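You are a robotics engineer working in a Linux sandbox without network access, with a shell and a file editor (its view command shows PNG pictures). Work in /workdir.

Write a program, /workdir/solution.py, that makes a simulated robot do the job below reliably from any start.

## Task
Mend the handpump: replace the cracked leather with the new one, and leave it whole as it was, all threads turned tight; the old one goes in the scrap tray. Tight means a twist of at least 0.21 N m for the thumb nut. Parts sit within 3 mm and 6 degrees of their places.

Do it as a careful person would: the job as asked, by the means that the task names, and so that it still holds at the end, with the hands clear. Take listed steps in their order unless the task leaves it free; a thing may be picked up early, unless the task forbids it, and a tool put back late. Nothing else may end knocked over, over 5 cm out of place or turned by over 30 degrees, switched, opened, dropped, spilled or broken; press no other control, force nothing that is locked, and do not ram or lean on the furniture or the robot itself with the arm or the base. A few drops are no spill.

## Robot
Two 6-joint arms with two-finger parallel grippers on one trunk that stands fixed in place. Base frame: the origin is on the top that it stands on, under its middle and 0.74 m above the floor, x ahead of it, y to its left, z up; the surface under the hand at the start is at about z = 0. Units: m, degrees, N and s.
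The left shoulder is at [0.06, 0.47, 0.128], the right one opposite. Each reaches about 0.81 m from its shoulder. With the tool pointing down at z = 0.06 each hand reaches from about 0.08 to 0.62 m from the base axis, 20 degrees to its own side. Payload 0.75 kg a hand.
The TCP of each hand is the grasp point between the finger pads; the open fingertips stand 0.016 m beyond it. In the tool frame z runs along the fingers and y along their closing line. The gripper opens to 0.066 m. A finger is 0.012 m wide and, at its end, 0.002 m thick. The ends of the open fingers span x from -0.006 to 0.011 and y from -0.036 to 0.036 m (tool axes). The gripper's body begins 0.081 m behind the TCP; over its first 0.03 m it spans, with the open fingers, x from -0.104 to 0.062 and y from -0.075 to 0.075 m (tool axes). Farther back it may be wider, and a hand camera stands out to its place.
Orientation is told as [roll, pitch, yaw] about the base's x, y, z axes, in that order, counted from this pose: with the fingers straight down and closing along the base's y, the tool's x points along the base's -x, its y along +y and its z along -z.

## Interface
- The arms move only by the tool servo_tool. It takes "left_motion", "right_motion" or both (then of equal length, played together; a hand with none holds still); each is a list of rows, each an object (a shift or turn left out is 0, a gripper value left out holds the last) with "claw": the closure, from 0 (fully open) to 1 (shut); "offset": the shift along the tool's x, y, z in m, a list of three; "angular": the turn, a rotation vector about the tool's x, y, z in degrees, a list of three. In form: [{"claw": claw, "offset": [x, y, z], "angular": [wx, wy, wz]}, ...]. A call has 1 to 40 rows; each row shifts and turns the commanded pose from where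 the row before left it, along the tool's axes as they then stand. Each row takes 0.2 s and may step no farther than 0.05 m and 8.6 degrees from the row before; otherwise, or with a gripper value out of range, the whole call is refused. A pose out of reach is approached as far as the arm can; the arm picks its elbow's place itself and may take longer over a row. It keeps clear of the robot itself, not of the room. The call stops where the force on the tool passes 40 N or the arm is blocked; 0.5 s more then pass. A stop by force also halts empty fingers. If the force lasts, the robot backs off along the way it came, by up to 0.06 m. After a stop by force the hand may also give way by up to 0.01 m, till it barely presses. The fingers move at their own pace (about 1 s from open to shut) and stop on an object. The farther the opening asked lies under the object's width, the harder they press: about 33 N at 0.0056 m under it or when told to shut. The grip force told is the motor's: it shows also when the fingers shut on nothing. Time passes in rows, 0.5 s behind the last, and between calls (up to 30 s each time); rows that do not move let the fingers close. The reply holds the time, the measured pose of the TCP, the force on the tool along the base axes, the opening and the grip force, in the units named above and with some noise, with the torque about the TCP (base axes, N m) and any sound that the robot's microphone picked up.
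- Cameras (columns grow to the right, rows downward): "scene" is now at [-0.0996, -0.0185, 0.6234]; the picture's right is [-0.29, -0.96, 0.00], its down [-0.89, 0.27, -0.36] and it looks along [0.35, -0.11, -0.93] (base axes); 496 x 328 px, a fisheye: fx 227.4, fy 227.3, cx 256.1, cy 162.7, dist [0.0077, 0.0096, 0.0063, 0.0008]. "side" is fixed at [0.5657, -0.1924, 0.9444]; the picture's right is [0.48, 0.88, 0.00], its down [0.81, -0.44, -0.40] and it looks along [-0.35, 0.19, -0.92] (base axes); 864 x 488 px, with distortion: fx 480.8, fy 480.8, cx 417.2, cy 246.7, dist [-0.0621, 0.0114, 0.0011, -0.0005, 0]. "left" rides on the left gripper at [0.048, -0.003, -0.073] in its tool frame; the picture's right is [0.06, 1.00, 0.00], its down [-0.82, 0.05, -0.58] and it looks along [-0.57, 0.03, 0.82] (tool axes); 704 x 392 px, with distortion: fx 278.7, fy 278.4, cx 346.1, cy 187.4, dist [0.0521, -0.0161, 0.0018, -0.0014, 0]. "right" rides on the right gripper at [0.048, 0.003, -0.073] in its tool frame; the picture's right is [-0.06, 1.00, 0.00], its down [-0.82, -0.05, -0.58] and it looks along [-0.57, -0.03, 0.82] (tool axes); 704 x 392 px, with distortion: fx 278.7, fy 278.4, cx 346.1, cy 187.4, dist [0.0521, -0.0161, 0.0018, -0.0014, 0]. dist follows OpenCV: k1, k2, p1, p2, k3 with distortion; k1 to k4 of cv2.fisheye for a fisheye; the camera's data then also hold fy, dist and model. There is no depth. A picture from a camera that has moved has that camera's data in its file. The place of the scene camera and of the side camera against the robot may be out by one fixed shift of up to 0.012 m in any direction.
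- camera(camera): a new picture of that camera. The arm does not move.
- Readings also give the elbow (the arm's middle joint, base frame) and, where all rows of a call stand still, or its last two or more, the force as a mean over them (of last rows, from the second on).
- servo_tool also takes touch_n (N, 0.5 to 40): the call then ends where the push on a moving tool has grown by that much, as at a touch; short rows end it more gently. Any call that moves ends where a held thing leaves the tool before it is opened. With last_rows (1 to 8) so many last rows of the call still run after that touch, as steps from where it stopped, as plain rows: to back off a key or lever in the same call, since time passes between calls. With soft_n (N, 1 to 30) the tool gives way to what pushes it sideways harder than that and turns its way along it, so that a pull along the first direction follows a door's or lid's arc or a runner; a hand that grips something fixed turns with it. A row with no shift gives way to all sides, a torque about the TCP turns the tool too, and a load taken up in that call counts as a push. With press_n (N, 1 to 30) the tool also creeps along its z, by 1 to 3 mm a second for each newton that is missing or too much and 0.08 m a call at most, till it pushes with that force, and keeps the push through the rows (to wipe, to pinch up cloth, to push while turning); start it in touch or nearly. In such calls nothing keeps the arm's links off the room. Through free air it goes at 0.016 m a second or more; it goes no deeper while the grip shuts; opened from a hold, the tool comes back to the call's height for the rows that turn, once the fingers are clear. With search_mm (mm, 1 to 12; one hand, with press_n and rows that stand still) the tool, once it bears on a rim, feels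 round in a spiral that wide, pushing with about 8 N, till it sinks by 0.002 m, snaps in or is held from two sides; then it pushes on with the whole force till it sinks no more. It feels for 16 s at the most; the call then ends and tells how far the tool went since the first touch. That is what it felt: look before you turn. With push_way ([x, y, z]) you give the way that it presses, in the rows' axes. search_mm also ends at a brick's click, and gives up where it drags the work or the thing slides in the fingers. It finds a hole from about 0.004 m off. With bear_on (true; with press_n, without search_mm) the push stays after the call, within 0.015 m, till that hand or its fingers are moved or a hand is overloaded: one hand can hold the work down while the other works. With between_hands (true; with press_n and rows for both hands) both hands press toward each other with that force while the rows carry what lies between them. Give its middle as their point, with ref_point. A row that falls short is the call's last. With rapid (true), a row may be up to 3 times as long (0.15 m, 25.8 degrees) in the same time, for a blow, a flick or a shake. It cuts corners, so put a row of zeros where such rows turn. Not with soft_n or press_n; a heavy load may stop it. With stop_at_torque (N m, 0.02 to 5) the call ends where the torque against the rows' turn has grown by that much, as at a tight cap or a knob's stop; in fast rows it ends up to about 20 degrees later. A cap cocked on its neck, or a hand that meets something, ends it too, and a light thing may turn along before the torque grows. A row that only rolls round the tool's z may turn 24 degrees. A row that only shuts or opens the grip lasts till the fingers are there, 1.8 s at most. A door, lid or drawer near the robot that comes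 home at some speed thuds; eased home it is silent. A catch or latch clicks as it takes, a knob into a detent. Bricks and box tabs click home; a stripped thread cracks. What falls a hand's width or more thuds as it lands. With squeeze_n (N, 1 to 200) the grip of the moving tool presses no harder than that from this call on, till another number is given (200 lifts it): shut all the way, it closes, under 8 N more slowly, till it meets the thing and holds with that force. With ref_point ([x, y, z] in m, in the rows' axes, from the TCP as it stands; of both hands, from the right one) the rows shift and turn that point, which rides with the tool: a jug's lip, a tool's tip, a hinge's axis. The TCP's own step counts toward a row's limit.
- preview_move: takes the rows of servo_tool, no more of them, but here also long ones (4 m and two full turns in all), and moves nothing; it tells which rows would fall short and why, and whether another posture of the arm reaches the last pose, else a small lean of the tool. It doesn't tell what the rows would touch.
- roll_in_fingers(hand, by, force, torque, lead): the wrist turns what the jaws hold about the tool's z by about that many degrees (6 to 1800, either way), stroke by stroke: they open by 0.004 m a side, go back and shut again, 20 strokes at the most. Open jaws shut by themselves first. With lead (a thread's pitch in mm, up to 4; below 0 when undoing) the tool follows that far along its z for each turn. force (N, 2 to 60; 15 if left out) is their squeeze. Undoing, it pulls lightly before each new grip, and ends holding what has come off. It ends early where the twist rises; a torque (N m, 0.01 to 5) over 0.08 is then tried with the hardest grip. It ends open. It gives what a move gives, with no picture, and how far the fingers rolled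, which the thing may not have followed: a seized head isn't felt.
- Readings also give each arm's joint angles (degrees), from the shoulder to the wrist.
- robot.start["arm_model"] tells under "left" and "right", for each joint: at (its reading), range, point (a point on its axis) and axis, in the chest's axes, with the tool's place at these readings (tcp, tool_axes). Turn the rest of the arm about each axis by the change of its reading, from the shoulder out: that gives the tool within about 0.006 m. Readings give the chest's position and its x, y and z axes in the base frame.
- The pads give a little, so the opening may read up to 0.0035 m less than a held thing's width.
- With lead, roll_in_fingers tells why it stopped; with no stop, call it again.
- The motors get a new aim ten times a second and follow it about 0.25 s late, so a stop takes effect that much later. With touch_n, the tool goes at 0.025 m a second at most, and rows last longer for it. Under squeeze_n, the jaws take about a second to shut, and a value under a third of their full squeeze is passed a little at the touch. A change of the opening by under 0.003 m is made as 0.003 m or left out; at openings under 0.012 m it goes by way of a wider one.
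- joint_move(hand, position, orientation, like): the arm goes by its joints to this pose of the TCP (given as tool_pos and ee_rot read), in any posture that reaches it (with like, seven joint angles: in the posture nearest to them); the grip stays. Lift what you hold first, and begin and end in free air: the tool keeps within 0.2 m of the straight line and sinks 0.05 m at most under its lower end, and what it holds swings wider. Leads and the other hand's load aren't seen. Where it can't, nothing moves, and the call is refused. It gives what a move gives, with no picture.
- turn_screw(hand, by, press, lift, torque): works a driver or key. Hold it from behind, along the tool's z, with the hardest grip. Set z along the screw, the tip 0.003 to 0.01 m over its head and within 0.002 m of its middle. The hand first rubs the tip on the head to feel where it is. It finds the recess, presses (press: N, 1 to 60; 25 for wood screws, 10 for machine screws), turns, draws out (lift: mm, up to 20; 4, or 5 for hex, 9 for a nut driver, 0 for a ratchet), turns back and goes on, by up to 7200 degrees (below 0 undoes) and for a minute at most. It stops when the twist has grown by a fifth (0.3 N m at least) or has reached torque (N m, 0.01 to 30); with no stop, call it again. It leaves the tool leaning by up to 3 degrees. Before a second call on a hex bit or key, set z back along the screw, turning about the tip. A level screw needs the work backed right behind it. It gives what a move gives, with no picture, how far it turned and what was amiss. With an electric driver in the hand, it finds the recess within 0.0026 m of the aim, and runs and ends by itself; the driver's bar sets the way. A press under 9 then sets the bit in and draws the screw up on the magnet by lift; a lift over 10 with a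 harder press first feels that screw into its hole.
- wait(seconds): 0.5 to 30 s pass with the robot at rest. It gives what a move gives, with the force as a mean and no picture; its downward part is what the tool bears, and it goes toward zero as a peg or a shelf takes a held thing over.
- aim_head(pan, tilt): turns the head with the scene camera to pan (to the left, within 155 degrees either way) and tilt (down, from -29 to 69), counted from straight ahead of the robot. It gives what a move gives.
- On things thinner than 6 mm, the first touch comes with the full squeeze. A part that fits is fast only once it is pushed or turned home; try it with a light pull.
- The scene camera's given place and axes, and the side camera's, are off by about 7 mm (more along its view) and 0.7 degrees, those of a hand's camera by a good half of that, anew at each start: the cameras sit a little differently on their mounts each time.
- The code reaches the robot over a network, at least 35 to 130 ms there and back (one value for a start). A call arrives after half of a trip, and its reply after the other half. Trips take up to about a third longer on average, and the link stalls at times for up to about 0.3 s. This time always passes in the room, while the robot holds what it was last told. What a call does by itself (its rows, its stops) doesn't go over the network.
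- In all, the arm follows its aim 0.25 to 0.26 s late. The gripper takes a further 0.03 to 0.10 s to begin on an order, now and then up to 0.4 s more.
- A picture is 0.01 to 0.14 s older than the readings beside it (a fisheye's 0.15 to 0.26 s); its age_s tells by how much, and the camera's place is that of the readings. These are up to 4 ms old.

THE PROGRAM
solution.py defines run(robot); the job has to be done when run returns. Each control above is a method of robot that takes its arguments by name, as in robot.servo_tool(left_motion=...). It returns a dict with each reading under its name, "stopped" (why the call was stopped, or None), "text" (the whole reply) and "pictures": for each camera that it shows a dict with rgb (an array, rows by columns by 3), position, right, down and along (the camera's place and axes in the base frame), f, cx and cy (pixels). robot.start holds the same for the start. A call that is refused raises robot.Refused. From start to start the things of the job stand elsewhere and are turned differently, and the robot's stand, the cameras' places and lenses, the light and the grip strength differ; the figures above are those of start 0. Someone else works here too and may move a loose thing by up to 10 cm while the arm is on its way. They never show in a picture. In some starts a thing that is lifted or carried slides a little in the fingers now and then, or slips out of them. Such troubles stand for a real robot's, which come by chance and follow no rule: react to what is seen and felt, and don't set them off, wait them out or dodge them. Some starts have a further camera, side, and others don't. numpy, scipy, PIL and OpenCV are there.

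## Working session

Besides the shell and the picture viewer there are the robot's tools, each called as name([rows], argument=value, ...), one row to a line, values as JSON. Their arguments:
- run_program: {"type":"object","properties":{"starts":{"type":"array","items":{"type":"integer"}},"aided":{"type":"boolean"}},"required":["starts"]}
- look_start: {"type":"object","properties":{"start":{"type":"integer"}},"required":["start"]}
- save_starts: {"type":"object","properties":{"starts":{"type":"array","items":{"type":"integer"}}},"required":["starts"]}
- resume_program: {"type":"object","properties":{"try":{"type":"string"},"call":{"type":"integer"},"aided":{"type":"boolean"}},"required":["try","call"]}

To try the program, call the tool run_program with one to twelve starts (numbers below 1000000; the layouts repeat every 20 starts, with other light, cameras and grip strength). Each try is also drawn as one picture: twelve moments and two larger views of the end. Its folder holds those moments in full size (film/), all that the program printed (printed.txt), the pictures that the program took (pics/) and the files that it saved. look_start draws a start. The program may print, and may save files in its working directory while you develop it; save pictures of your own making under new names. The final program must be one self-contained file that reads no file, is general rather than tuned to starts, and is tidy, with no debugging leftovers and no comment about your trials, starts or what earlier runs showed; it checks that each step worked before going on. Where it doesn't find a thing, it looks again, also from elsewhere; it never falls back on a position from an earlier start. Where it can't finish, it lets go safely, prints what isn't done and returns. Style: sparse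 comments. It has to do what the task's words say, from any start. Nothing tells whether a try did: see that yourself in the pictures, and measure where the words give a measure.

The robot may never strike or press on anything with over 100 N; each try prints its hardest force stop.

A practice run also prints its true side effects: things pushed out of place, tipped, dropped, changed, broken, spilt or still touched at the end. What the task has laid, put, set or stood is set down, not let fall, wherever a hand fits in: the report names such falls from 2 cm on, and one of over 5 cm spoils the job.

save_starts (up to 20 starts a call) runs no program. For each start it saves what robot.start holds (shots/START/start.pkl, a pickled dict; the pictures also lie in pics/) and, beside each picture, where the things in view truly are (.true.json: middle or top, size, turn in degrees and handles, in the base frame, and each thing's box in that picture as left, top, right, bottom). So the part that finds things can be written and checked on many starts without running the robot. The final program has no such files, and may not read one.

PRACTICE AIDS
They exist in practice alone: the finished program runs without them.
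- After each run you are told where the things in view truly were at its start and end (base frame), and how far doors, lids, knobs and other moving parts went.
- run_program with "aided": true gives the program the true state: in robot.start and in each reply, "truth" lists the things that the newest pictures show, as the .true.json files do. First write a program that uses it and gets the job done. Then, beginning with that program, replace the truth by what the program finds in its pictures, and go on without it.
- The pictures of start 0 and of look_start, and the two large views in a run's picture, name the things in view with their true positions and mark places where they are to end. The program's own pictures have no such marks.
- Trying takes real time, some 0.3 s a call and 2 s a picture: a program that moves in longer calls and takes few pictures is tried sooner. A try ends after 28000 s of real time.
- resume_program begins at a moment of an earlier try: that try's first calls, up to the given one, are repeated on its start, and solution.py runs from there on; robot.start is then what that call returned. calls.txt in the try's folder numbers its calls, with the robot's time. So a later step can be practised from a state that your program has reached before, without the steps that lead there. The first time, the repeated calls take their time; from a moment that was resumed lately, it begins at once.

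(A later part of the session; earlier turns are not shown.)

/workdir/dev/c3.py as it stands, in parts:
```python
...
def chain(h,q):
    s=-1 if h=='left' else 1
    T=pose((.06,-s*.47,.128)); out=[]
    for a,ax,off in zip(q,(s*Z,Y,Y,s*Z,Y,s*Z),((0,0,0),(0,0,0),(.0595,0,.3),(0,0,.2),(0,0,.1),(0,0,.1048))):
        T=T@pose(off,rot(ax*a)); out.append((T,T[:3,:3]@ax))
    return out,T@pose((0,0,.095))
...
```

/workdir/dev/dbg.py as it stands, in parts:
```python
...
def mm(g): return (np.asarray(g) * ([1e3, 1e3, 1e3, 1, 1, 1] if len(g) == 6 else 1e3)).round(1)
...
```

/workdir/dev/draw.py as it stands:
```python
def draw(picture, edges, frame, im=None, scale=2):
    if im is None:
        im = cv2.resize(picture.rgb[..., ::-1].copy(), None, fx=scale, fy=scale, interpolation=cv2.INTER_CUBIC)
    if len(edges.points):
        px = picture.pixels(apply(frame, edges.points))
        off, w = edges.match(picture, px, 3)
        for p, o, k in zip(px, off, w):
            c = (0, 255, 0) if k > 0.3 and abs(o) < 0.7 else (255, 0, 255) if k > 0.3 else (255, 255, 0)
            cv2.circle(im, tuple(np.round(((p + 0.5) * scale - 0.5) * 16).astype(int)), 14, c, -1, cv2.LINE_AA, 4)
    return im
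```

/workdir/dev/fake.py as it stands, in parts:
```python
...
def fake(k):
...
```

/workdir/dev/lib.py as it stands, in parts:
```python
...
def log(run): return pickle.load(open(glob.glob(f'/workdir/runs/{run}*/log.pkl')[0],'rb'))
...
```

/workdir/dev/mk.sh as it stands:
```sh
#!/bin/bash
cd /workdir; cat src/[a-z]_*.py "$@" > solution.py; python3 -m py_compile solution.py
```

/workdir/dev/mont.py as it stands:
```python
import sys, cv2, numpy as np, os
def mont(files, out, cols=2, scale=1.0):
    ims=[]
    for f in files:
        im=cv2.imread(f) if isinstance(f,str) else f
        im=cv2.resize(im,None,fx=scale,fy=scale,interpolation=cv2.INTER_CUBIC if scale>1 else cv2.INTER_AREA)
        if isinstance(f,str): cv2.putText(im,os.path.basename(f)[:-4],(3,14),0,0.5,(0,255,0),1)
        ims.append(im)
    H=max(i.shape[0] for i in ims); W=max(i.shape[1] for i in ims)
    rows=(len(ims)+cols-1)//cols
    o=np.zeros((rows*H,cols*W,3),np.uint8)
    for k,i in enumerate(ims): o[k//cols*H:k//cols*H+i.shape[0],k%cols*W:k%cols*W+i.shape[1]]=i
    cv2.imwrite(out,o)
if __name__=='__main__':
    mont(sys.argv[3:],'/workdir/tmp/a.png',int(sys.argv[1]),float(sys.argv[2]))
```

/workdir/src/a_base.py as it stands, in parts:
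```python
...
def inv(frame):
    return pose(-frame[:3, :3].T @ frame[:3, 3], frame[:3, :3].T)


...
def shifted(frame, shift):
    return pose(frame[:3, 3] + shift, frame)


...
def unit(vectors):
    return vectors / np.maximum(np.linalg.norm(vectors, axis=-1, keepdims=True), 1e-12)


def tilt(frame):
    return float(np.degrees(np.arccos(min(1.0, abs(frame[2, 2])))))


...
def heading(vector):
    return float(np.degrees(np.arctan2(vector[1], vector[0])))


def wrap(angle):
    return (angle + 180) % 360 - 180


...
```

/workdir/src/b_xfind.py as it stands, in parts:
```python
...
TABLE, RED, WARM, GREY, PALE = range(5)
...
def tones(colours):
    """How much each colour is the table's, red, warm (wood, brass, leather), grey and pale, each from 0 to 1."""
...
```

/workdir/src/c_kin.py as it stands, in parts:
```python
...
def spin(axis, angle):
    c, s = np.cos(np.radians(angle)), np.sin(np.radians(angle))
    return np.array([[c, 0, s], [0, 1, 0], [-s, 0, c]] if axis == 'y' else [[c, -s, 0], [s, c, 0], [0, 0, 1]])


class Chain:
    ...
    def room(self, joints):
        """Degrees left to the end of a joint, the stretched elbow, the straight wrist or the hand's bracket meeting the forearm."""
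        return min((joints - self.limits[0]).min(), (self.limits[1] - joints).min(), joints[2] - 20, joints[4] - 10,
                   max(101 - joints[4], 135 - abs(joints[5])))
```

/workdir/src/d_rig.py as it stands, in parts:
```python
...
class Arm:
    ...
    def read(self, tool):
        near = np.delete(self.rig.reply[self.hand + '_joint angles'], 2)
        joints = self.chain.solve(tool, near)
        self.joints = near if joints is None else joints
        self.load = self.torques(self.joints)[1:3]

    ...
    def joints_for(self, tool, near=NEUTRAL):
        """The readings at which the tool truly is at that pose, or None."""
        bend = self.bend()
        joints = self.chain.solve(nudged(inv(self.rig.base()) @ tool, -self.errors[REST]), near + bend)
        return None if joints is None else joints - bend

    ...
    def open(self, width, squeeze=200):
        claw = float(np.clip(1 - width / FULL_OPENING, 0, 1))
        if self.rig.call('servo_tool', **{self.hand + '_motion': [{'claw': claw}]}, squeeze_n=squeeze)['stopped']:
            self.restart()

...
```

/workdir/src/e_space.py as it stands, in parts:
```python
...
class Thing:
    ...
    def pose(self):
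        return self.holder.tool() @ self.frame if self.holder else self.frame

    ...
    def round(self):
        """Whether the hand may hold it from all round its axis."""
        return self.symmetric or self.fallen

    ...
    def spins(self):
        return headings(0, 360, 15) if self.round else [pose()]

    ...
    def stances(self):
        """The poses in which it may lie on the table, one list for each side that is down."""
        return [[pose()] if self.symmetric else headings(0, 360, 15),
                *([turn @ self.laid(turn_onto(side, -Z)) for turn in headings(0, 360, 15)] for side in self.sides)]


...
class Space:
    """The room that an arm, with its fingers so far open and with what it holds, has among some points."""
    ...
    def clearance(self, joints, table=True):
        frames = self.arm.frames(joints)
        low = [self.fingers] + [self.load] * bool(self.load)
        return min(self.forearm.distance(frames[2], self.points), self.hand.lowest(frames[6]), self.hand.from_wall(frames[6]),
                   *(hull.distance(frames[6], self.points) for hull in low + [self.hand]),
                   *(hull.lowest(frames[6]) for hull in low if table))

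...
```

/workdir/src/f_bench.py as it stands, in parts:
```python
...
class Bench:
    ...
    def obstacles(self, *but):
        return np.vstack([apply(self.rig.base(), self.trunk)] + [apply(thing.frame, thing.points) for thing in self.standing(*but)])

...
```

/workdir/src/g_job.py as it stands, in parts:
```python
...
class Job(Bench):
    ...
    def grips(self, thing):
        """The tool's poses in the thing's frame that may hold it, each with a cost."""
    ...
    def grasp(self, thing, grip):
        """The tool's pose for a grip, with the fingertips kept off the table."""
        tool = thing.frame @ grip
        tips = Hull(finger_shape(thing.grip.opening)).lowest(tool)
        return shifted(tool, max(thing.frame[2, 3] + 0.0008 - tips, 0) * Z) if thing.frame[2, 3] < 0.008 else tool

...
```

```bash
cd /workdir; cat dev/res.py dev/dbg.py dev/sum.py dev/tr.sh; END=10 python3 dev/res.py 019_start3 630 9; tail -30 solution.py | cut -c1-200
```

```text
# res.py RUN CALL STEP [extra.py]: builds solution.py that goes on from a moment of a try (arms in free air)
import pickle,sys,glob,os,numpy as np
run,k,step=sys.argv[1],int(sys.argv[2]),int(sys.argv[3])
L=pickle.load(open(glob.glob(f'/workdir/runs/{run}*/log.pkl')[0],'rb'))
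dev=[r['dev'] for n,kw,r in L[:k] if 'dev' in r][-1]
s=int(glob.glob(f'/workdir/runs/{run}*/')[0].split('start')[1].strip('/'))
S=pickle.load(open(f'/workdir/shots/{s%20}/start.pkl','rb'))
T0=[t for t in L[13][2]['truth'] if 'plunger' in t['name']]
extra=open(sys.argv[4]).read() if len(sys.argv)>4 else 'def prepare(job): pass\n'
open('/workdir/tmp/res_x.py','w').write(f'''
{extra}
class Proxy:
    def __init__(s, r): s.r = r; s.start = {{'arm_model': {S['arm_model']!r}, **r.start, 'chest position': {list(S['chest position'])!r}, 'truth': {T0!r}}}
    def __getattr__(s, n): return getattr(s.r, n)
def survey(self):
    B = inv(np.array({dev['base'].tolist()!r})); self.rig.state[:3] = *B[:2, 3], heading(B[:, 0])
    for t, (n, p, lost, seated, held) in zip(self.things, {[(n,p.tolist(),bool(a),bool(b),bool(c)) for n,p,a,b,c in dev['things']]!r}):
        t.frame, t.lost, t.seated = np.array(p), lost, seated
    self.on_peg = {step} < 8
    self.rig.call('wait', seconds=1)
    for arm in self.arms:
        arm.anchor(); arm.open(FULL_OPENING); self.sight_fingers(arm)
    picture = self.head_picture(HEAD_VIEWS[0])
    self.overview = self.table_view(picture, self.bodies(self.rig.base() @ picture.told, None))
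    self.overview.tones[:] = np.where((self.overview.tones[..., RED] > 0.3)[..., None], UNSEEN, self.overview.tones)
    for arm in self.arms[::-1]: self.sight_pump(arm)
    prepare(self)
Job.survey = survey
_steps = Job.steps
Job.steps = lambda self: _steps(self)[{step}:{os.environ.get('END','')}]
_run2 = run
def run(robot): _run2(Proxy(robot))
''')
os.system('/workdir/dev/mk.sh dev/dbg.py tmp/res_x.py')


# ======== dev only
import pickle, time, os, traceback
np.set_printoptions(precision=2, suppress=True, linewidth=220)
LOG, TRACE, JOB, DEPTH, LOG0 = [], [], [], [0], []
def mm(g): return (np.asarray(g) * ([1e3, 1e3, 1e3, 1, 1, 1] if len(g) == 6 else 1e3)).round(1)
def note(*a): TRACE.append('#%d %s%s' % (len(LOG), ' ' * DEPTH[0], ' '.join(map(str, a))))
_call = Rig.call
def call(self, name, **kw):
    r = _call(self, name, **kw)
    LOG.append((name, kw, {k: ({c: {a: b for a, b in p.items() if a != 'rgb'} for c, p in v.items()} if k == 'pictures' else v) for k, v in r.items()}))
    if 'text' in r and name != 'camera':
        ex = [l for l in r['text'].split('\n') if not any(l.startswith(k) for k in ('clock', 'left_', 'right_', 'chest', 'head', 'left joints allow', 'right joints allow', 'stops so far'))]
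        if ex or r['stopped']: note('!!', name, ' | '.join(ex)[:400])
    return r
Rig.call = call
def truth(name):
    for n, kw, r in LOG[::-1][:3]:
        if r.get('truth'):
            c = [t['centre'] for t in LOG0[0] if 'plunger' in t['name']][0]
            return ' '.join('T%s%s' % (tuple(int(round(x)) for x in 1e3 * np.r_[np.subtract(t['centre'], c)[:2], t['foot_top_z'][0]]), t['tilt'] or '') for t in r['truth'] if name.replace('left ', '').replace('right ', '') in t['name'] and 'foot_top_z' in t)
def brief(a): return getattr(a, 'name', None) or getattr(a, 'hand', None) or (mm(a[:3, 3]) if getattr(a, 'shape', 0) == (4, 4) else a if isinstance(a, (int, float, str)) else getattr(a, '__name__', ''))
def wrapm(cls, name, after=None, before=True):
    f = getattr(cls, name)
    def g(self, *a, **k):
        n = len(LOG)
        if before: note(name, *map(brief, a), 't=%.0f' % JOB[0].rig.reply['clock']); DEPTH[0] += 1
        try: r = f(self, *a, **k)
        except Trouble as e:
            if before: note('TROUBLE', e)
            raise
        finally: DEPTH[0] -= before
        if after: after(self, r, len(LOG) - n, *a, **k)
        return r
    setattr(cls, name, g)
def st(arm):
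    r = arm.rig.reply
    return 'F%s T%s w%.1f g%.0f' % (r[arm.hand + '_wrist_force'], r[arm.hand + '_ft_torque'], arm.opening * 1e3, r[arm.hand + '_grasp_force'])
for n in ('survey', 'seek', 'scan', 'take', 'put', 'carry', 'undo', 'run_down', 'tighten', 'sight_barrel'):
    if hasattr(Job, n): wrapm(Job, n)
wrapm(Job, 'plan', lambda s, r, n, *a: note('plan', brief(a[1]), r and (r[0].hand, 'lean %.0f' % np.degrees(np.arccos(-r[1][2, 2])), mm(r[2][:3, 3]))), False)
wrapm(Bench, 'drive', lambda s, r, n, arm, goal: note('drive', arm.hand, n, mm(arm.tool()[:3, 3]), 'miss', mm(gap(arm.frames(goal)[6], arm.tool())[:3]), 'q', arm.joints.round(), 'bias', arm.bias[1:5].round(2), 'drag', arm.drag[1:3].round(2)), False)
wrapm(Arm, 'settle', lambda s, r, n, goal, *a, point=(0, 0, 0), **k: note('settle', n, mm(gap(goal @ pose(point), s.tool() @ pose(point)))), False)
wrapm(Arm, 'open', lambda s, r, n, w, *a: note('open', w, st(s)), False)
wrapm(Arm, 'twist', lambda s, r, n, w, *a, **k: note('twist %.0f -> %.1f aim %.1f' % (w, s.joints[5] * s.chain.sense, s.aim[5] * s.chain.sense), st(s), r), False)
wrapm(Arm, 'feel_in', lambda s, r, n: note('feel_in at', mm(s.held.pose[:3, 3]), st(s)), False)
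wrapm(Arm, 'dip', lambda s, r, n, d: note('dip', n, 'left %.1f' % (1e3 * (s.tool()[2, 3] - d)), 'at', mm(s.held.pose[:3, 3]), st(s)), False)
_push, _move = Arm.push, Arm.move
def push(self, goal, *a, **k):
    rows = []
    def move(s, g, *a, **k):
        r = _move(s, g, *a, **k); e = gap(g, s.tool()) * 1e3
        rows.append('%.1f/%.1f/%.1f/%.0f' % ((s.tool()[2, 3] - goal[2, 3]) * 1e3, -e[2], norm(e[:2]), s.force)); return r
    Arm.move = move
    try: return _push(self, goal, *a, **k)
    finally: Arm.move = _move; note('push h/lag/side/F', *rows)
Arm.push = push
_fit, _learn, _look = Bench.fit, Rig.learn, Bench.study
def fit(self, picture, camera, arm, thing, frame, cover):
    f = _fit(self, picture, camera, arm, thing, frame, cover)
    p = arm.tool() @ f.frame if thing.holder else f.frame
    note(' fit', thing.name, 's%.2f n%d u%.1f' % (f.support, f.count, f.surprise), 'd', mm(gap(f.frame, frame)), 'at', mm(p[:3, 3]), 'tilt %.1f' % tilt(p), truth(thing.name) or '')
    return f
def learn(self, predict, fit_with, accept):
    def fw(*a):
        f = fit_with(*a); note(' learn', predict.__name__, 's%.2f n%d u%.1f' % (f.support, f.count, f.surprise), mm(gap(f.frame, f.start)), '' if accept(f) else 'NO'); return f
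    return _learn(self, predict, fw, accept)
def look(self, picture, arm, *things):
    r = _look(self, picture, arm, *things)
    LOG[-1][2]['dev'] = dict(hand=arm.hand, cam=arm.camera(), mount=arm.mount(), opening=arm.opening, base=self.rig.base(), things=[(t.name, t.pose, t.lost, t.seated, bool(t.holder)) for t in self.things])
    return r
Bench.fit, Rig.learn, Bench.study = fit, learn, look
_init = Job.__init__
def init(self, robot): JOB.append(self); LOG0.append(robot.start.get('truth')); _init(self, robot)
Job.__init__ = init
_run = run
def run(robot):
    try: _run(robot)
    except Exception: note(traceback.format_exc().replace("\n", " | ")[-600:]); print(traceback.format_exc()[-700:])
    finally:
        open('trace.txt', 'w').write('\n'.join(TRACE) + '\n'); pickle.dump(LOG, open('log.pkl', 'wb'))
        print('calls', len(LOG), 'pictures', sum(n == 'camera' for n, _, _ in LOG), 'cpu %.0f' % time.process_time())
import sys,re,glob
for pat in sys.argv[1:]:
  for d in sorted(glob.glob(f'/workdir/runs/{pat}*/')):
    T=open(d+'trace.txt').read().split('\n'); out=[]; cur=None; seen=set(); extra=[]
    for l in T:
        m=re.match(r'#(\d+) +(\S+) ?(.*)',l)
        if not m: continue
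        n,k,r=m.groups()
        if k=='TROUBLE' and n not in seen: seen.add(n); extra.append(f'#{n} {r[4:44]}')
        if k=='feel_in': extra.append(f'#{n} feel '+re.sub(r' +',' ',r.split('F')[0][3:]).strip())
        if k=='tighten': cur=[r[0].upper()+'#'+n]; out.append(cur)
        elif k in('undo','carry','run_down'): cur=None
        elif k=='twist' and cur is not None:
            a=float(r.split()[2]); t=float(re.search(r'T\[.*?, .*?, (.*?)\]',r).group(1)); g=float(re.search(r' g(-?\d+)',r).group(1))
            if g>10: cur.append((a,t))
    print(d.split('/')[-2],'|'.join(extra))
    print('    ',' '.join('%s:%.0f°,%s'%(c[0],sum(max(b[0]-a[0],0) for a,b in zip(c[1:],c[2:])),'/'.join('%.0f'%(100*t) for a,t in c[1:][-4:-1])) for c in out))
#!/bin/bash
# tr.sh RUN FROM TO [grep -v pattern]
awk -v a=$2 -v b=$3 '{n=substr($1,2)+0; if(n>=a&&n<=b) print}' /workdir/runs/$1*/trace.txt | grep -Ev "${4:-^$}" | sed -E 's/\[ +/[/g; s/ +\]/]/g; s/([0-9.]) +/\1 /g; s/\. / /g; s/\.\]/]/g; s/, None\)/)/g' | cut -c1-${W:-200}
def run(robot):
    try: _run(robot)
    except Exception: note(traceback.format_exc().replace("\n", " | ")[-600:]); print(traceback.format_exc()[-700:])
    finally:
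        open('trace.txt', 'w').write('\n'.join(TRACE) + '\n'); pickle.dump(LOG, open('log.pkl', 'wb'))
        print('calls', len(LOG), 'pictures', sum(n == 'camera' for n, _, _ in LOG), 'cpu %.0f' % time.process_time())

def prepare(job): pass

class Proxy:
    def __init__(s, r): s.r = r; s.start = {'arm_model': {'left': {'at': [50.07, 10.04, 0.01, 60.23, -0.02, 110.42, 49.96], 'range': [[-175.0, 175.0], [-104.0, 70.0], [0.0, 0.0], [2.0, 178.0], [-175.0
    def __getattr__(s, n): return getattr(s.r, n)
def survey(self):
    B = inv(np.array([[0.9999169263642783, 0.012889544996404781, 0.0, -0.27464757632287584], [-0.012889544996404781, 0.9999169263642783, 0.0, -0.10159283018857415], [0.0, 0.0, 1.0, 0.0], [0.0, 0.0, 0.
    for t, (n, p, lost, seated, held) in zip(self.things, [('pump', [[1.0, 0.0, 0.0, 0.0], [0.0, 1.0, 0.0, 0.0], [0.0, 0.0, 1.0, 0.0], [0.0, 0.0, 0.0, 1.0]], False, True, False), ('barrel', [[0.999998
        t.frame, t.lost, t.seated = np.array(p), lost, seated
    self.on_peg = 9 < 8
    self.rig.call('wait', seconds=1)
    for arm in self.arms:
        arm.anchor(); arm.open(FULL_OPENING); self.sight_fingers(arm)
    picture = self.head_picture(HEAD_VIEWS[0])
    self.overview = self.table_view(picture, self.bodies(self.rig.base() @ picture.told, None))
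    self.overview.tones[:] = np.where((self.overview.tones[..., RED] > 0.3)[..., None], UNSEEN, self.overview.tones)
    for arm in self.arms[::-1]: self.sight_pump(arm)
    prepare(self)
Job.survey = survey
_steps = Job.steps
Job.steps = lambda self: _steps(self)[9:10]
_run2 = run
def run(robot): _run2(Proxy(robot))
```

resume_program(try="019_start3", call=630, aided=true)

```text
start 3: the program ran to its end; ended at 1123 s after 31 calls; force stops 0; side effects: none; picture: runs/025_start3/film.png
truly, at the start (base frame, m): new leather middle [0.253, -0.145, 0.023], turned -70.0 degrees; pump barrel middle [0.254, 0.1, 0.09], turned -90.0 degrees; thumb nut middle [0.275, 0.164, 0.15], turned -90.0 degrees; thumb nut middle [0.275, 0.036, 0.15], turned -90.0 degrees; lift pump scrap top [0.128, -0.118, 0.004], turned -74.0 degrees; pump plunger middle [0.275, 0.1, 0.117], slid to -0.0 (shut 0.0, open 0.04); handpump leaflet middle [0.513, -0.139, 0.133], turned -102.0 degrees; peg board middle [0.253, -0.145, 0.012], turned -70.0 degrees
truly, at the end (base frame, m): new leather middle [0.275, 0.099, 0.045], turned -1.0 degrees; valve weight middle [0.275, 0.099, 0.059], turned -156.0 degrees; pump barrel middle [0.415, 0.353, 0.046], turned -108.0 degrees; thumb nut middle [0.404, 0.176, 0.008], turned 1.0 degrees; thumb nut middle [0.12, 0.018, 0.008], turned -8.0 degrees; cracked leather middle [0.127, -0.116, 0.007], turned -135.0 degrees; lift pump scrap top [0.128, -0.113, 0.004], turned -74.0 degrees; pump plunger middle [0.384, 0.367, 0.053], slid to 0.0001 (shut 0.0, open 0.04); peg board middle [0.252, -0.143, 0.012], turned -70.0 degrees
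truly, parts that move: pump plunger slides from 0 (shut) to 40 (open) mm: -0 at the start, -0 to 0.1 on the way, 0.1 at the end
Trying again: no hand can bring the barrel there
Trying again: no hand can bring the barrel there
Trying again: no hand can bring the barrel there
Trying again: no hand can bring the barrel there
Trying again: no hand can bring the barrel there
Trying again: no hand can bring the barrel there
Stopped: no hand can bring the barrel there. Not done: put the barrel back
calls 31 pictures 8 cpu 10
```

```bash
cd /workdir; cat dev/fake.py; cat dev/lib.py | head -40; dev/tr.sh 025 0 40 'drive|learn' | head -40
```

```text
exec(open('/workdir/dev/lib.py').read())
TR={}
for s in range(20):
    T={}
    for f in glob.glob(f'/workdir/shots/{s}/pics/*.true.json'):
        for t in json.load(open(f))['things']: T[t['name']]=t
    TR[s]=T
class Fake:
    Refused=ValueError
    def __init__(s,k): s.start=pickle.load(open(f'/workdir/shots/{k}/start.pkl','rb'))
class OV:
    grid=np.array([[[9,9,0.]]])
    def layer(s,*a): return np.zeros((1,1))
def fake(k):
    j=Job(Fake(k)); T=TR[k]
    j.rig.state[:2]=T['pump plunger']['centre'][:2]; B=j.rig.base()
    for th,n,y0 in ((j.tray,'scrap tray',0),(j.pegs,'peg board',0),(j.leaflet,'handpump leaflet',90)):
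        if n not in T: print('missing',n); T[n]=dict(centre=[.13,-.13] if 'tray' in n else T['new leather']['centre'],yaw=0)
        th.frame=B@pose((*T[n]['centre'][:2],0),spin('z',T[n]['yaw']+y0)); th.lost=False
    j.leather.frame=j.pegs.frame@pose(.02*Z); j.leather.lost=False; j.overview=OV()
    for a in j.arms: a.joints=a.home.copy(); a.seat=pose((.048,0,-.073),np.array([[0,1,0],[-.82,0,-.57],[-.57,0,.82]]).T)
    return j
import sys, pickle, json, time, glob, os
for f in sorted(glob.glob('/workdir/src/[a-z]_*.py')): exec(compile(open(f).read(), f, 'exec'))
exec(open('/workdir/dev/draw.py').read())
sys.path.insert(0,'/workdir/dev')
from mont import mont
np.set_printoptions(precision=4, suppress=True, linewidth=170)
def log(run): return pickle.load(open(glob.glob(f'/workdir/runs/{run}*/log.pkl')[0],'rb'))
def mm(g): return (np.asarray(g) * ([1e3, 1e3, 1e3, 1, 1, 1] if len(g) == 6 else 1e3)).round(1)
def view(L,k,tag=None):
    r=L[k][2]; return dict(k=k,pic=Picture(list(r['pictures'].values())[0]),cam=r['cam'].copy(),others=[(finger_shape(r['opening']),inv(r['mount']))],tag=tag)
def bundle(views, model, D, free, rounds=(6,4,3,2,2,2), prior=0.004, sg=(3,1)):
    D=dict(D); D0=dict(D); sg=np.sqrt(np.diag(spread(*sg)))
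    for reach in rounds:
        n=len(free); H=np.eye(n)/prior**2; g=np.array([(D0[k]-D[k])/prior**2 for k in free]); parts=[]; rs=[]
        for v in views:
            S=model(D,v['tag']); Sd=[model({**D,k:D[k]+1e-4},v['tag']) for k in free]
            e=Edges(v['pic'],S,inv(v['cam']),v['others'],3.0)
            def pts(SS):
                P=np.zeros_like(e.points)
                for k in np.unique(e.rows[:,0]).astype(int):
                    m=e.rows[:,0]==k; P[m]=SS[k].at(e.rows[m,1],e.rows[m,2])
                return P
            pr=lambda cam,P:(v['pic'].pixels(apply(inv(cam),P))*e.normals).sum(1)
            b=pr(v['cam'],e.points)
            Jd=np.array([(pr(v['cam'],pts(s))-b)/1e-4 for s in Sd]).T
            Jc=np.array([(pr(nudged(v['cam'],a*sg*.01),e.points)-b)/.01 for a in np.eye(6)]).T
            off,w=e.match(v['pic'],v['pic'].pixels(apply(inv(v['cam']),e.points)),reach)
            w=w/(1+(off/(.35*reach))**2)**2; rs.append(off[w>.2]); v['edges']=e
            A=(Jc.T*w)@Jc+np.eye(6); B=(Jc.T*w)@Jd; a=(Jc.T*w)@off
            H+=(Jd.T*w)@Jd-B.T@np.linalg.solve(A,B); g+=(Jd.T*w)@off-B.T@np.linalg.solve(A,a); parts.append((A,B,a))
        dd=np.linalg.solve(H,g)
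        for k,x in zip(free,dd): D[k]+=x
        for v,(A,B,a) in zip(views,parts): v['cam']=nudged(v['cam'],np.linalg.solve(A,a-B@dd)*sg)
    print('rms',np.concatenate(rs).std().round(3),len(np.concatenate(rs)))
    sd=np.sqrt(np.diag(np.linalg.inv(H)))
    print(', '.join('%s=%.2f(%.2f)'%(k,D[k]*1e3,s*1e3) for k,s in zip(free,sd)))
    return D
def colours(views, model, D):
    """mean picture colour for each colour pair"""
    out={}
#3 open 0.066 F[-0.5, 0.4, -3.5] T[-0.03, -0.11, 0.0] w65.9 g0
#6 open 0.066 F[-1.3, 0.9, -1.2] T[-0.05, -0.03, -0.06] w65.9 g0
#25 carry barrel [0 0 30] 0.0262 t=1103
#25 seek barrel t=1103
#25 scan barrel  1 t=1103
#28 open 0.066 F[4.8, -2.1, 3.2] T[0.11, 0.12, 0.0] w65.9 g0
#29 fit barrel s0.07 n20 u0.5 d [1.2 1 -0.1 -0.3 0.3 0.6] at [92.3 253.6 -0.9] tilt 0.4 T(140, 253, -55)113
#29 fit barrel s0.33 n58 u1.2 d [4.8 -0.7 0.3 -0.3 -0.1 -0.5] at [196.7 239.1 29.2] tilt 88.5 T(140, 253, -55)113
#29 fit barrel s0.70 n117 u1.5 d [2.1 -5 0.1 -0.4 -0.6 -3.5] at [188.5 261.3 87.1] tilt 66.4 T(140, 253, -55)113
#29 fit barrel s0.19 n17 u0.3 d [-0.8 0.6 -0.2 0.1 0.2 -0.3] at [97.5 266.7 28.7] tilt 88.5 T(140, 253, -55)113
#29 fit barrel s0.09 n9 u1.9 d [-2 0.3 -0.3 0.3 0.2 -14.2] at [96.3 256.3 28.6] tilt 88.5 T(140, 253, -55)113
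#29 fit barrel s0.24 n18 u0.3 d [-0.1 -0.5 0 0 0 1.8] at [98 262 28.9] tilt 88.3 T(140, 253, -55)113
#29 fit barrel s0.19 n14 u0.5 d [-1.6 -0.4 -0.2 -0.1 0.2 1.7] at [99.7 241.6 28.7] tilt 88.5 T(140, 253, -55)113
#29 fit barrel s0.15 n14 u1.4 d [1.1 0.8 0.1 -0.2 0 11] at [102.1 269.5 29] tilt 88.2 T(140, 253, -55)113
#29 fit barrel s0.12 n8 u0.9 d [-1.7 0.3 -0.3 0.1 0.3 -6.3] at [96.6 255.5 28.6] tilt 88.6 T(140, 253, -55)113
#29 fit barrel s0.17 n25 u1.4 d [0.6 2.6 -0.2 0.2 0.1 10.1] at [113.8 277.4 86.8] tilt 66.9 T(140, 253, -55)113
#29 fit barrel s0.14 n14 u0.3 d [0.5 -0.8 0.2 -0 -0 1.3] at [104.1 263.4 27.5] tilt 70.7 T(140, 253, -55)113
#29 fit barrel s0.25 n23 u0.2 d [0.1 0.9 -0.1 0 -0 -0.4] at [101.9 260.4 27.2] tilt 70.7 T(140, 253, -55)113
#29 fit barrel s0.22 n26 u1.3 d [0.1 4.3 -0.5 -0 0.2 -4.6] at [109 278.3 86.5] tilt 66.9 T(140, 253, -55)113
#29 plan aside None
#29 plan lying None
#29 TROUBLE no hand can bring the barrel there
#29 carry barrel [0 0 30] 0.0262 t=1110
#29 plan aside None
#29 plan lying None
#29 TROUBLE no hand can bring the barrel there
#29 carry barrel [0 0 30] 0.0262 t=1110
#29 plan aside None
#29 plan lying None
#29 TROUBLE no hand can bring the barrel there
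#29 carry barrel [0 0 30] 0.0262 t=1110
#29 plan aside None
#29 plan lying None
#29 TROUBLE no hand can bring the barrel there
#29 carry barrel [0 0 30] 0.0262 t=1110
#29 plan aside None
#29 plan lying None
#29 TROUBLE no hand can bring the barrel there
#29 carry barrel [0 0 30] 0.0262 t=1110
#29 plan aside None
```

```bash
cd /workdir; cat > tmp/q1.py <<'E'
exec(open('/workdir/dev/fake.py').read())
L=log('025'); dev=[r['dev'] for n,kw,r in L if 'dev' in r][-1]
j=fake(3)
B=inv(dev['base']); j.rig.state[:3]=*B[:2,3],heading(B[:,0])
for t,(n,p,lost,seated,held) in zip(j.things,dev['things']): t.frame,t.lost,t.seated=p,lost,seated; print(n,mm(p[:3,3]),lost)
th=j.barrel
S=sum(th.stances()[1:],[])
pic=[r for n,kw,r in L if 'dev' in r][-1]
# pose from the trace
c=[s for s in S if abs(tilt(s)-66.9)<1 and s[2,2]<0]
c=sorted(c,key=lambda s:abs(wrap(heading(s[:,2])-155)))[:2]
for s in c:
    th.frame=pose((.1885,.2613,.0871),s); th.lost=False
    print('axis',th.frame[:3,2],th.frame[:3,0])
    pts=j.obstacles(th); start=th.frame
    level_line = unit(np.cross(Z, start[:3, 2])); start = start @ pose(turn=spin('z', heading(start[:3, :3].T @ level_line) - 90))
    arm=j.arms[0]; sp=Space(arm,pts,th.grip.opening)
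    for cost,grip in j.grips(th):
        for turn in th.spins():
            tool=start@turn@grip
            if tilt(tool)<52 and tool[2,2]<0 and abs(tool[2,1])<.1:
                g=j.grasp(th,inv(th.frame)@tool); q=arm.joints_for(g); q2=arm.joints_for(shifted(g,-.05*tool[:3,2]))
                print(round(cost/.2),'tilt %.0f'%tilt(tool),None if q is None else (q.round(),round(arm.chain.room(q)),round(1e3*sp.clearance(q,False),1)),None if q2 is None else (round(arm.chain.room(q2)),round(1e3*sp.clearance(q2,False),1)))
E
python3 tmp/q1.py
```

```text
missing scrap tray
pump [0. 0. 0.] False
barrel [ 91.  252.6  -0.8] True
cracked leather [-147.3 -216.6    4.9] False
weight [ 0.3 -0.5 47.1] False
left thumb nut [128.8  74.4  -1.4] False
right thumb nut [-155.1  -81.7    0.6] False
new leather [-0.5 -0.7 42.1] False
peg board [ -21.5 -244.5   -0.4] False
scrap tray [-146.9 -214.3   -2.7] False
leaflet [ 243.3 -246.2   -0.1] False
mug [0. 0. 0.] True
axis [-0.8032  0.4498 -0.3906] [-0.5427 -0.2821  0.7911]
120 tilt 7 (array([ 13.,   9., 111.,  -2.,  67., 165.]), 10, 50.0) (10, 50.0)
115 tilt 2 (array([ 12.,   6., 114.,  -1.,  61., 164.]), 11, 50.0) (11, 50.0)
110 tilt 3 (array([ 11.,   3., 118.,   1.,  55., 162.]), 13, 50.0) (13, 50.0)
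105 tilt 8 (array([ 10.,   0., 122.,   3.,  49., 159.]), 16, 50.0) (15, 50.0)
100 tilt 13 (array([  9.,  -2., 126.,   6.,  43., 156.]), 19, 50.0) (18, 50.0)
95 tilt 18 (array([  8.,  -4., 130.,  10.,  37., 152.]), 23, 50.0) (22, 50.0)
90 tilt 23 (array([  6.,  -6., 133.,  16.,  32., 145.]), 22, 50.0) (28, 50.0)
85 tilt 28 (array([  5.,  -8., 137.,  25.,  26., 136.]), 16, 50.0) (27, 50.0)
85 tilt 28 (array([  5.,  -7., 136.,  25.,  27., -43.]), 17, 50.0) (27, 50.0)
90 tilt 23 (array([  7.,  -6., 132.,  16.,  32., -34.]), 22, 50.0) (32, 50.0)
95 tilt 18 (array([  8.,  -4., 129.,  10.,  38., -28.]), 28, 50.0) (38, 50.0)
100 tilt 13 (array([  9.,  -2., 125.,   6.,  44., -24.]), 34, 50.0) (43, 50.0)
105 tilt 8 (array([ 10.,   1., 121.,   3.,  49., -20.]), 39, 50.0) (49, 50.0)
110 tilt 3 (array([ 11.,   4., 117.,   1.,  55., -18.]), 45, 50.0) (55, 50.0)
115 tilt 2 (array([ 12.,   7., 113.,  -1.,  61., -16.]), 51, 50.0) (56, 50.0)
120 tilt 7 (array([ 13.,  10., 110.,  -2.,  67., -15.]), 57, 50.0) (50, 50.0)
axis [-0.7911  0.4707 -0.3906] [-0.027   0.611   0.7911]
120 tilt 7 (array([ 12.,   9., 110.,  -2.,  67., 163.]), 12, 50.0) (12, 50.0)
115 tilt 2 (array([ 12.,   6., 114.,  -1.,  61., 162.]), 13, 50.0) (13, 50.0)
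110 tilt 3 (array([ 11.,   3., 118.,   1.,  55., 160.]), 15, 50.0) (15, 50.0)
105 tilt 8 (array([  9.,   1., 122.,   4.,  49., 157.]), 18, 50.0) (18, 50.0)
100 tilt 13 (array([  8.,  -2., 126.,   7.,  44., 154.]), 21, 50.0) (21, 50.0)
95 tilt 18 (array([  7.,  -4., 129.,  11.,  38., 149.]), 26, 50.0) (25, 50.0)
90 tilt 23 (array([  5.,  -6., 133.,  18.,  32., 142.]), 22, 50.0) (31, 50.0)
85 tilt 28 (array([  4.,  -7., 137.,  27.,  27., 132.]), 17, 50.0) (27, 50.0)
85 tilt 28 (array([  4.,  -7., 136.,  26.,  27., -47.]), 17, 50.0) (28, 50.0)
90 tilt 23 (array([  6.,  -5., 132.,  17.,  33., -37.]), 23, 50.0) (33, 50.0)
95 tilt 18 (array([  7.,  -4., 128.,  11.,  38., -31.]), 28, 50.0) (38, 50.0)
100 tilt 13 (array([  9.,  -1., 125.,   7.,  44., -26.]), 34, 50.0) (44, 50.0)
105 tilt 8 (array([ 10.,   1., 121.,   4.,  50., -23.]), 40, 50.0) (49, 50.0)
110 tilt 3 (array([ 11.,   4., 117.,   1.,  55., -20.]), 45, 50.0) (55, 50.0)
115 tilt 2 (array([ 12.,   7., 113.,  -1.,  61., -18.]), 51, 50.0) (56, 50.0)
120 tilt 7 (array([ 13.,  10., 110.,  -2.,  67., -16.]), 57, 50.0) (50, 50.0)
```

```bash
cd /workdir; python3 - <<'E'
s=open('dev/res.py').read()
s=s.replace("(self.overview.tones[..., RED] > 0.3)[..., None]","(cv2.dilate(np.uint8(self.overview.tones[..., RED] > 0.3), np.ones((35, 35))) > 0)[..., None]")
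open('dev/res.py','w').write(s)
E
END=10 python3 dev/res.py 019_start3 630 9
```

```text
(no output)
```

resume_program(try="019_start3", call=630, aided=true)

```text
start 3: the program ran to its end; ended at 1409 s after 158 calls; force stops 0; side effects: none; picture: runs/026_start3/film.png
truly, at the start (base frame, m): new leather middle [0.253, -0.145, 0.023], turned -70.0 degrees; pump barrel middle [0.254, 0.1, 0.09], turned -90.0 degrees; thumb nut middle [0.275, 0.164, 0.15], turned -90.0 degrees; thumb nut middle [0.275, 0.036, 0.15], turned -90.0 degrees; lift pump scrap top [0.128, -0.118, 0.004], turned -74.0 degrees; pump plunger middle [0.275, 0.1, 0.117], slid to -0.0 (shut 0.0, open 0.04); handpump leaflet middle [0.513, -0.139, 0.133], turned -102.0 degrees; peg board middle [0.253, -0.145, 0.012], turned -70.0 degrees
truly, at the end (base frame, m): new leather middle [0.275, 0.099, 0.045], turned -1.0 degrees; valve weight middle [0.275, 0.099, 0.059], turned -156.0 degrees; pump barrel middle [0.254, 0.099, 0.09], turned -90.0 degrees; thumb nut middle [0.404, 0.176, 0.008], turned 1.0 degrees; thumb nut middle [0.12, 0.018, 0.008], turned -8.0 degrees; cracked leather middle [0.127, -0.116, 0.007], turned -135.0 degrees; lift pump scrap top [0.128, -0.113, 0.004], turned -74.0 degrees; pump plunger middle [0.275, 0.099, 0.117], slid to -0.0 (shut 0.0, open 0.04); peg board middle [0.252, -0.143, 0.012], turned -70.0 degrees
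truly, parts that move: pump plunger slides from 0 (shut) to 40 (open) mm: -0 at the start, -0 to 1.2 on the way, -0 at the end
solution.py:1868: RuntimeWarning: invalid value encountered in arccos
  wrapm(Job, 'plan', lambda s, r, n, *a: note('plan', brief(a[1]), r and (r[0].hand, 'lean %.0f' % np.degrees(np.arccos(-r[1][2, 2])), mm(r[2][:3, 3]))), False)
The pump is mended.
calls 158 pictures 26 cpu 66
```

```bash
cd /workdir; W=170 dev/tr.sh 026 29 130 'learn|fit barrel s0\.[0-3]' | head -80
```

```text
#29 fit barrel s0.69 n117 u1.4 d [2.1 -4.5 0 -0.4 -0.6 -3.5] at [188.5 261.9 87.1] tilt 66.4 T(140, 253, -55)113
#29 fit barrel s0.45 n87 u4.9 d [4.6 18.2 -0.8 0.9 -0.3 10.8] at [188.8 258.4 86.2] tilt 66.8 T(140, 253, -55)113
#29 plan aside ('left', 'lean 85', array([230.1, 213.4,   0]))
#29 take barrel left [6.7 -4 78.7] t=1111
#30 open 0.066 F[2.0, -1.1, 0.7] T[0.06, 0.04, 0.05] w65.9 g0
#34 drive left 4 [89.1 269.2 106] miss [0.8 -0.5 1] q [23 -18 138 -14 32 -149] bias [-0.01 0.25 -0.4 0.04] drag [0.9 0.34]
#34 settle 0 [0.5 -0.3 0.6 0.1 -0 0.5]
#35 fit barrel s0.68 n114 u0.6 d [-0.6 -1.5 -0.2 0.1 0 -0.2] at [187.9 260.4 86.9] tilt 66.4 T(140, 253, -55)113
#35 fit barrel s0.68 n114 u0.2 d [-0.6 -1.5 -0.2 0.1 0 -0.2] at [187.9 260.3 86.8] tilt 66.4 T(140, 253, -55)113
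#38 settle 3 [0.1 -0.5 0.2 -0.1 -0 -0.3]
#39 fit barrel s0.73 n101 u1.2 d [-0.3 -0.7 -1.5 0.5 0.3 -0.1] at [187.6 259.7 85.3] tilt 66.8 T(140, 253, -55)113
#43 settle 4 [-0.2 0.7 -0.4 0.3 0 -0.3]
#44 fit barrel s0.63 n87 u3.0 d [-0.3 -6 0.9 1.3 0.2 -1.8] at [187.3 253.7 86.2] tilt 67.1 T(139, 250, -53)114
#44 fit barrel s0.75 n100 u1.9 d [-0.4 -6.3 1.2 1.7 0.1 -1.9] at [187.2 253.3 86.5] tilt 67.0 T(139, 250, -53)114
#46 settle 2 [0.3 0.4 -0.6 0.1 -0.1 -0.5]
#47 open 0 F[0.7, -1.1, -1.1] T[-0.22, -0.03, 0.02] w56.9 g33
#55 push h/lag/side/F -34.9/-4.9/3.2/-5 -29.3/-4.3/2.0/-7 -23.8/-3.8/2.1/-5 -18.7/-3.7/2.6/-7 -14.0/-4.0/2.4/-6 -9.4/-4.4/2.1/-6 -4.7/-4.7/2.3/-7 0.7/-4.3/1.8/-8
#56 fit barrel s0.42 n64 u0.7 d [0.2 0.2 -0.1 -0.9 -0.2 -0.2] at [185.2 253.3 121.4] tilt 68.0 T(137, 249, -15)115
#56 fit barrel s0.58 n71 u2.0 d [0.6 1.7 -4.3 0.2 2.5 1] at [183.4 251.9 125.2] tilt 65.4 T(137, 249, -15)115
#56 put left barrel aside 0.0 t=1171
#60 drive left 4 [223.5 209.7 115.6] miss [0.7 -0.6 -1.6] q [44 27 117 -99 77 146] bias [-0.02 0.04 -0.4 -0.11] drag [0.9 0.39]
#62 settle 1 [-0.5 0.9 -0.9 -0.4 0.1 0.2]
#74 push h/lag/side/F 20.0/1.3/0.1/-2 17.9/1.1/0.3/2 14.3/-0.5/0.6/3 13.1/0.8/0.4/2 11.6/1.3/0.6/2 8.9/0.7/0.4/2 7.1/0.8/0.3/3 7.0/2.7/0.3/6 7.1/4.8/1.1/6 7.0/6.7/1.1/9 7
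#76 open 0.066 F[0.9, -1.2, -2.9] T[-0.11, 0.12, -0.02] w65.9 g0
#78 fit barrel s0.50 n114 u0.7 d [-1.2 -1.4 -0.3 -0.1 0.2 -0.1] at [230.6 211.7 -0.8] tilt 0.2 T(241, 232, 0)
#78 fit barrel s0.51 n116 u0.5 d [-1.7 -1.6 -0.4 -0.2 0.4 -0.3] at [230.2 211.5 -0.9] tilt 0.5 T(241, 232, 0)
#79 !! servo_tool the left forearm leant on something, up to 11 N
#79 plan [0 0 30] ('left', 'lean nan', array([0.,  0., 30]))
#79 take barrel left [2 0 147] t=1227
#80 !! servo_tool the left forearm leant on something, up to 13 N
#80 open 0.04 F[5.9, -1.6, -6.1] T[-0.1, 0.15, 0.04] w40.2 g0
#81 !! servo_tool the left forearm leant on something, up to 13 N
#87 drive left 7 [230.4 210.7 180.4] miss [-1.2 0 -1.1] q [19 22 69 3 88 -101] bias [-0.1 0.44 -0.1 -0.1] drag [0.87 0.24]
#87 settle 0 [-0.1 -0.3 0.7 -0.1 0.1 0.3]
#88 fit barrel s0.73 n157 u2.3 d [-3 9.7 -0.4 -0.4 0.6 -15.3] at [227.2 221.3 -1.3] tilt 0.7 T(244, 238, 0)
#89 settle 1 [-0.6 -0.5 1.9 0 -0.2 -0.2]
#90 fit barrel s0.54 n161 u0.7 d [0.6 0.5 0.6 -0.2 0.4 -0] at [227.8 221.8 -0.6] tilt 0.4 T(244, 238, 0)
#90 fit barrel s0.55 n161 u0.6 d [0.4 0.3 0.6 -0.3 0.5 -0] at [227.6 221.6 -0.6] tilt 0.6 T(244, 238, 0)
#91 settle 1 [-0.4 -0.8 -1.1 0.1 -0.1 -0.2]
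#92 fit barrel s0.49 n154 u0.7 d [0.2 0.1 0.3 -0.2 0.4 -0.1] at [227.8 221.6 -0.3] tilt 0.4 T(244, 238, 0)
#92 fit barrel s0.51 n160 u0.8 d [-0.2 -0.4 0.3 -0.4 0.6 -0.1] at [227.3 221.2 -0.3] tilt 0.7 T(244, 238, 0)
#96 settle 4 [0.3 -0.2 0.1 -0.2 0.1 -0]
#97 open 0 F[6.0, -1.5, 1.4] T[0.07, 0.27, 0.02] w17.2 g33
#105 push h/lag/side/F -33.0/-3.0/2.7/-6 -27.8/-2.8/2.3/-6 -21.5/-1.5/1.6/-6 -17.9/-2.9/1.7/-6 -13.0/-3.0/1.7/-5 -9.3/-4.3/2.1/-4 -2.6/-2.6/1.5/-6 3.3/-1.7/1.7/-6
#106 fit barrel s0.56 n168 u1.1 d [1.2 0.5 0.1 -0.2 0.3 -0] at [225.4 223.5 38.1] tilt 0.9 T(243, 239, 39)
#106 fit barrel s0.57 n171 u0.6 d [1.4 0.5 0.1 -0.2 0.4 -0] at [225.5 223.5 38.1] tilt 0.8 T(243, 239, 39)
#106 fit barrel s0.57 n171 u0.6 d [1.4 0.5 0.1 -0.2 0.4 -0] at [225.5 223.5 38.1] tilt 0.8 T(243, 239, 39)
#106 fit barrel s0.55 n167 u2.5 d [1.4 0.5 -9.9 -0.2 0.4 -0] at [225.5 223.5 38.1] tilt 0.8 T(243, 239, 39)
#106 fit barrel s0.41 n108 u2.1 d [-8 -0 -2.5 -0.8 -3.7 -0.2] at [218 217.3 20.7] tilt 4.7 T(243, 239, 39)
#106 put left barrel [0 0 30] 0.0262 t=1279
#111 drive left 5 [2.3 -0.1 230.3] miss [-0.3 0.1 0.7] q [59 13 73 3 92 60] bias [-0.29 0.01 -0.08 0.08] drag [1.22 0.5]
#112 fit barrel s0.59 n183 u0.7 d [0.5 0.2 0.7 -0.1 0.5 -0] at [-0.8 0 82.4] tilt 0.7 T(-21, -1, 82)1
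#112 fit barrel s0.67 n183 u0.3 d [0.4 0.2 0.5 -0.1 0.2 -0] at [-0.7 0 82.6] tilt 0.3 T(-21, -1, 82)1
#112 fit barrel s0.67 n183 u0.3 d [0.4 0.2 0.5 -0.1 0.2 -0] at [-0.7 0 82.6] tilt 0.3 T(-21, -1, 82)1
#112 fit barrel s0.58 n183 u2.3 d [0.5 0.2 -9.2 -0.1 0.6 -0] at [-0.8 0.1 82.3] tilt 0.7 T(-21, -1, 82)1
#112 settle 0 [-1.1 0.5 1 -0.1 -0.3 0.1]
#113 fit barrel s0.67 n181 u0.1 d [-0 -0 0 0 -0 -0] at [0.4 0.3 83.3] tilt 0.3 T(-21, 0, 83)1
#113 fit barrel s0.59 n184 u0.1 d [0.1 -0 0.2 0 0.3 -0] at [0.2 0.3 83.2] tilt 0.6 T(-21, 0, 83)1
#113 fit barrel s0.59 n184 u0.1 d [0.1 -0 0.2 0 0.3 -0] at [0.2 0.3 83.2] tilt 0.6 T(-21, 0, 83)1
#113 fit barrel s0.58 n186 u2.4 d [0.1 -0.1 -9.7 0 0.3 -0] at [0.2 0.4 83.1] tilt 0.6 T(-21, 0, 83)1
#115 settle 2 [-0.1 -0.2 1.1 -0.1 0.1 -0.2]
#116 fit barrel s0.69 n187 u0.1 d [0.1 -0 0.1 0 0.1 0] at [-0.6 1.3 61.8] tilt 0.2 T(-21, 0, 61)
#116 fit barrel s0.69 n192 u0.1 d [0.1 -0.1 0.1 0 0.1 0] at [-0.6 1.2 61.8] tilt 0.2 T(-21, 0, 61)
#116 fit barrel s0.69 n192 u0.1 d [0.1 -0.1 0.1 0 0.1 0] at [-0.6 1.2 61.8] tilt 0.2 T(-21, 0, 61)
#116 fit barrel s0.69 n187 u2.5 d [0.1 -0.1 -9.8 0 0.1 0] at [-0.6 1.2 61.8] tilt 0.2 T(-21, 0, 61)
#118 settle 2 [0.4 -0.1 -0.7 -0 0 -0.2]
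#119 fit barrel s0.69 n191 u0.1 d [-0 0.1 0.1 -0 -0 0] at [-0.4 -0.1 59.8] tilt 0.4 T(-22, 0, 59)
#119 fit barrel s0.69 n190 u0.1 d [-0 0.1 0.1 -0 -0 0] at [-0.4 -0.1 59.8] tilt 0.4 T(-22, 0, 59)
#119 fit barrel s0.69 n190 u0.1 d [-0 0.1 0.1 -0 -0 0] at [-0.4 -0.1 59.8] tilt 0.4 T(-22, 0, 59)
#119 fit barrel s0.69 n189 u2.5 d [-0.1 0 -9.9 -0 -0 0] at [-0.4 -0.1 59.8] tilt 0.4 T(-22, 0, 59)
#124 dip 5 left -0.5 at [-1.3 0.6 52.7] F[-1.7, 2.3, -3.6] T[0.02, -0.02, 0.0] w17.2 g33
```

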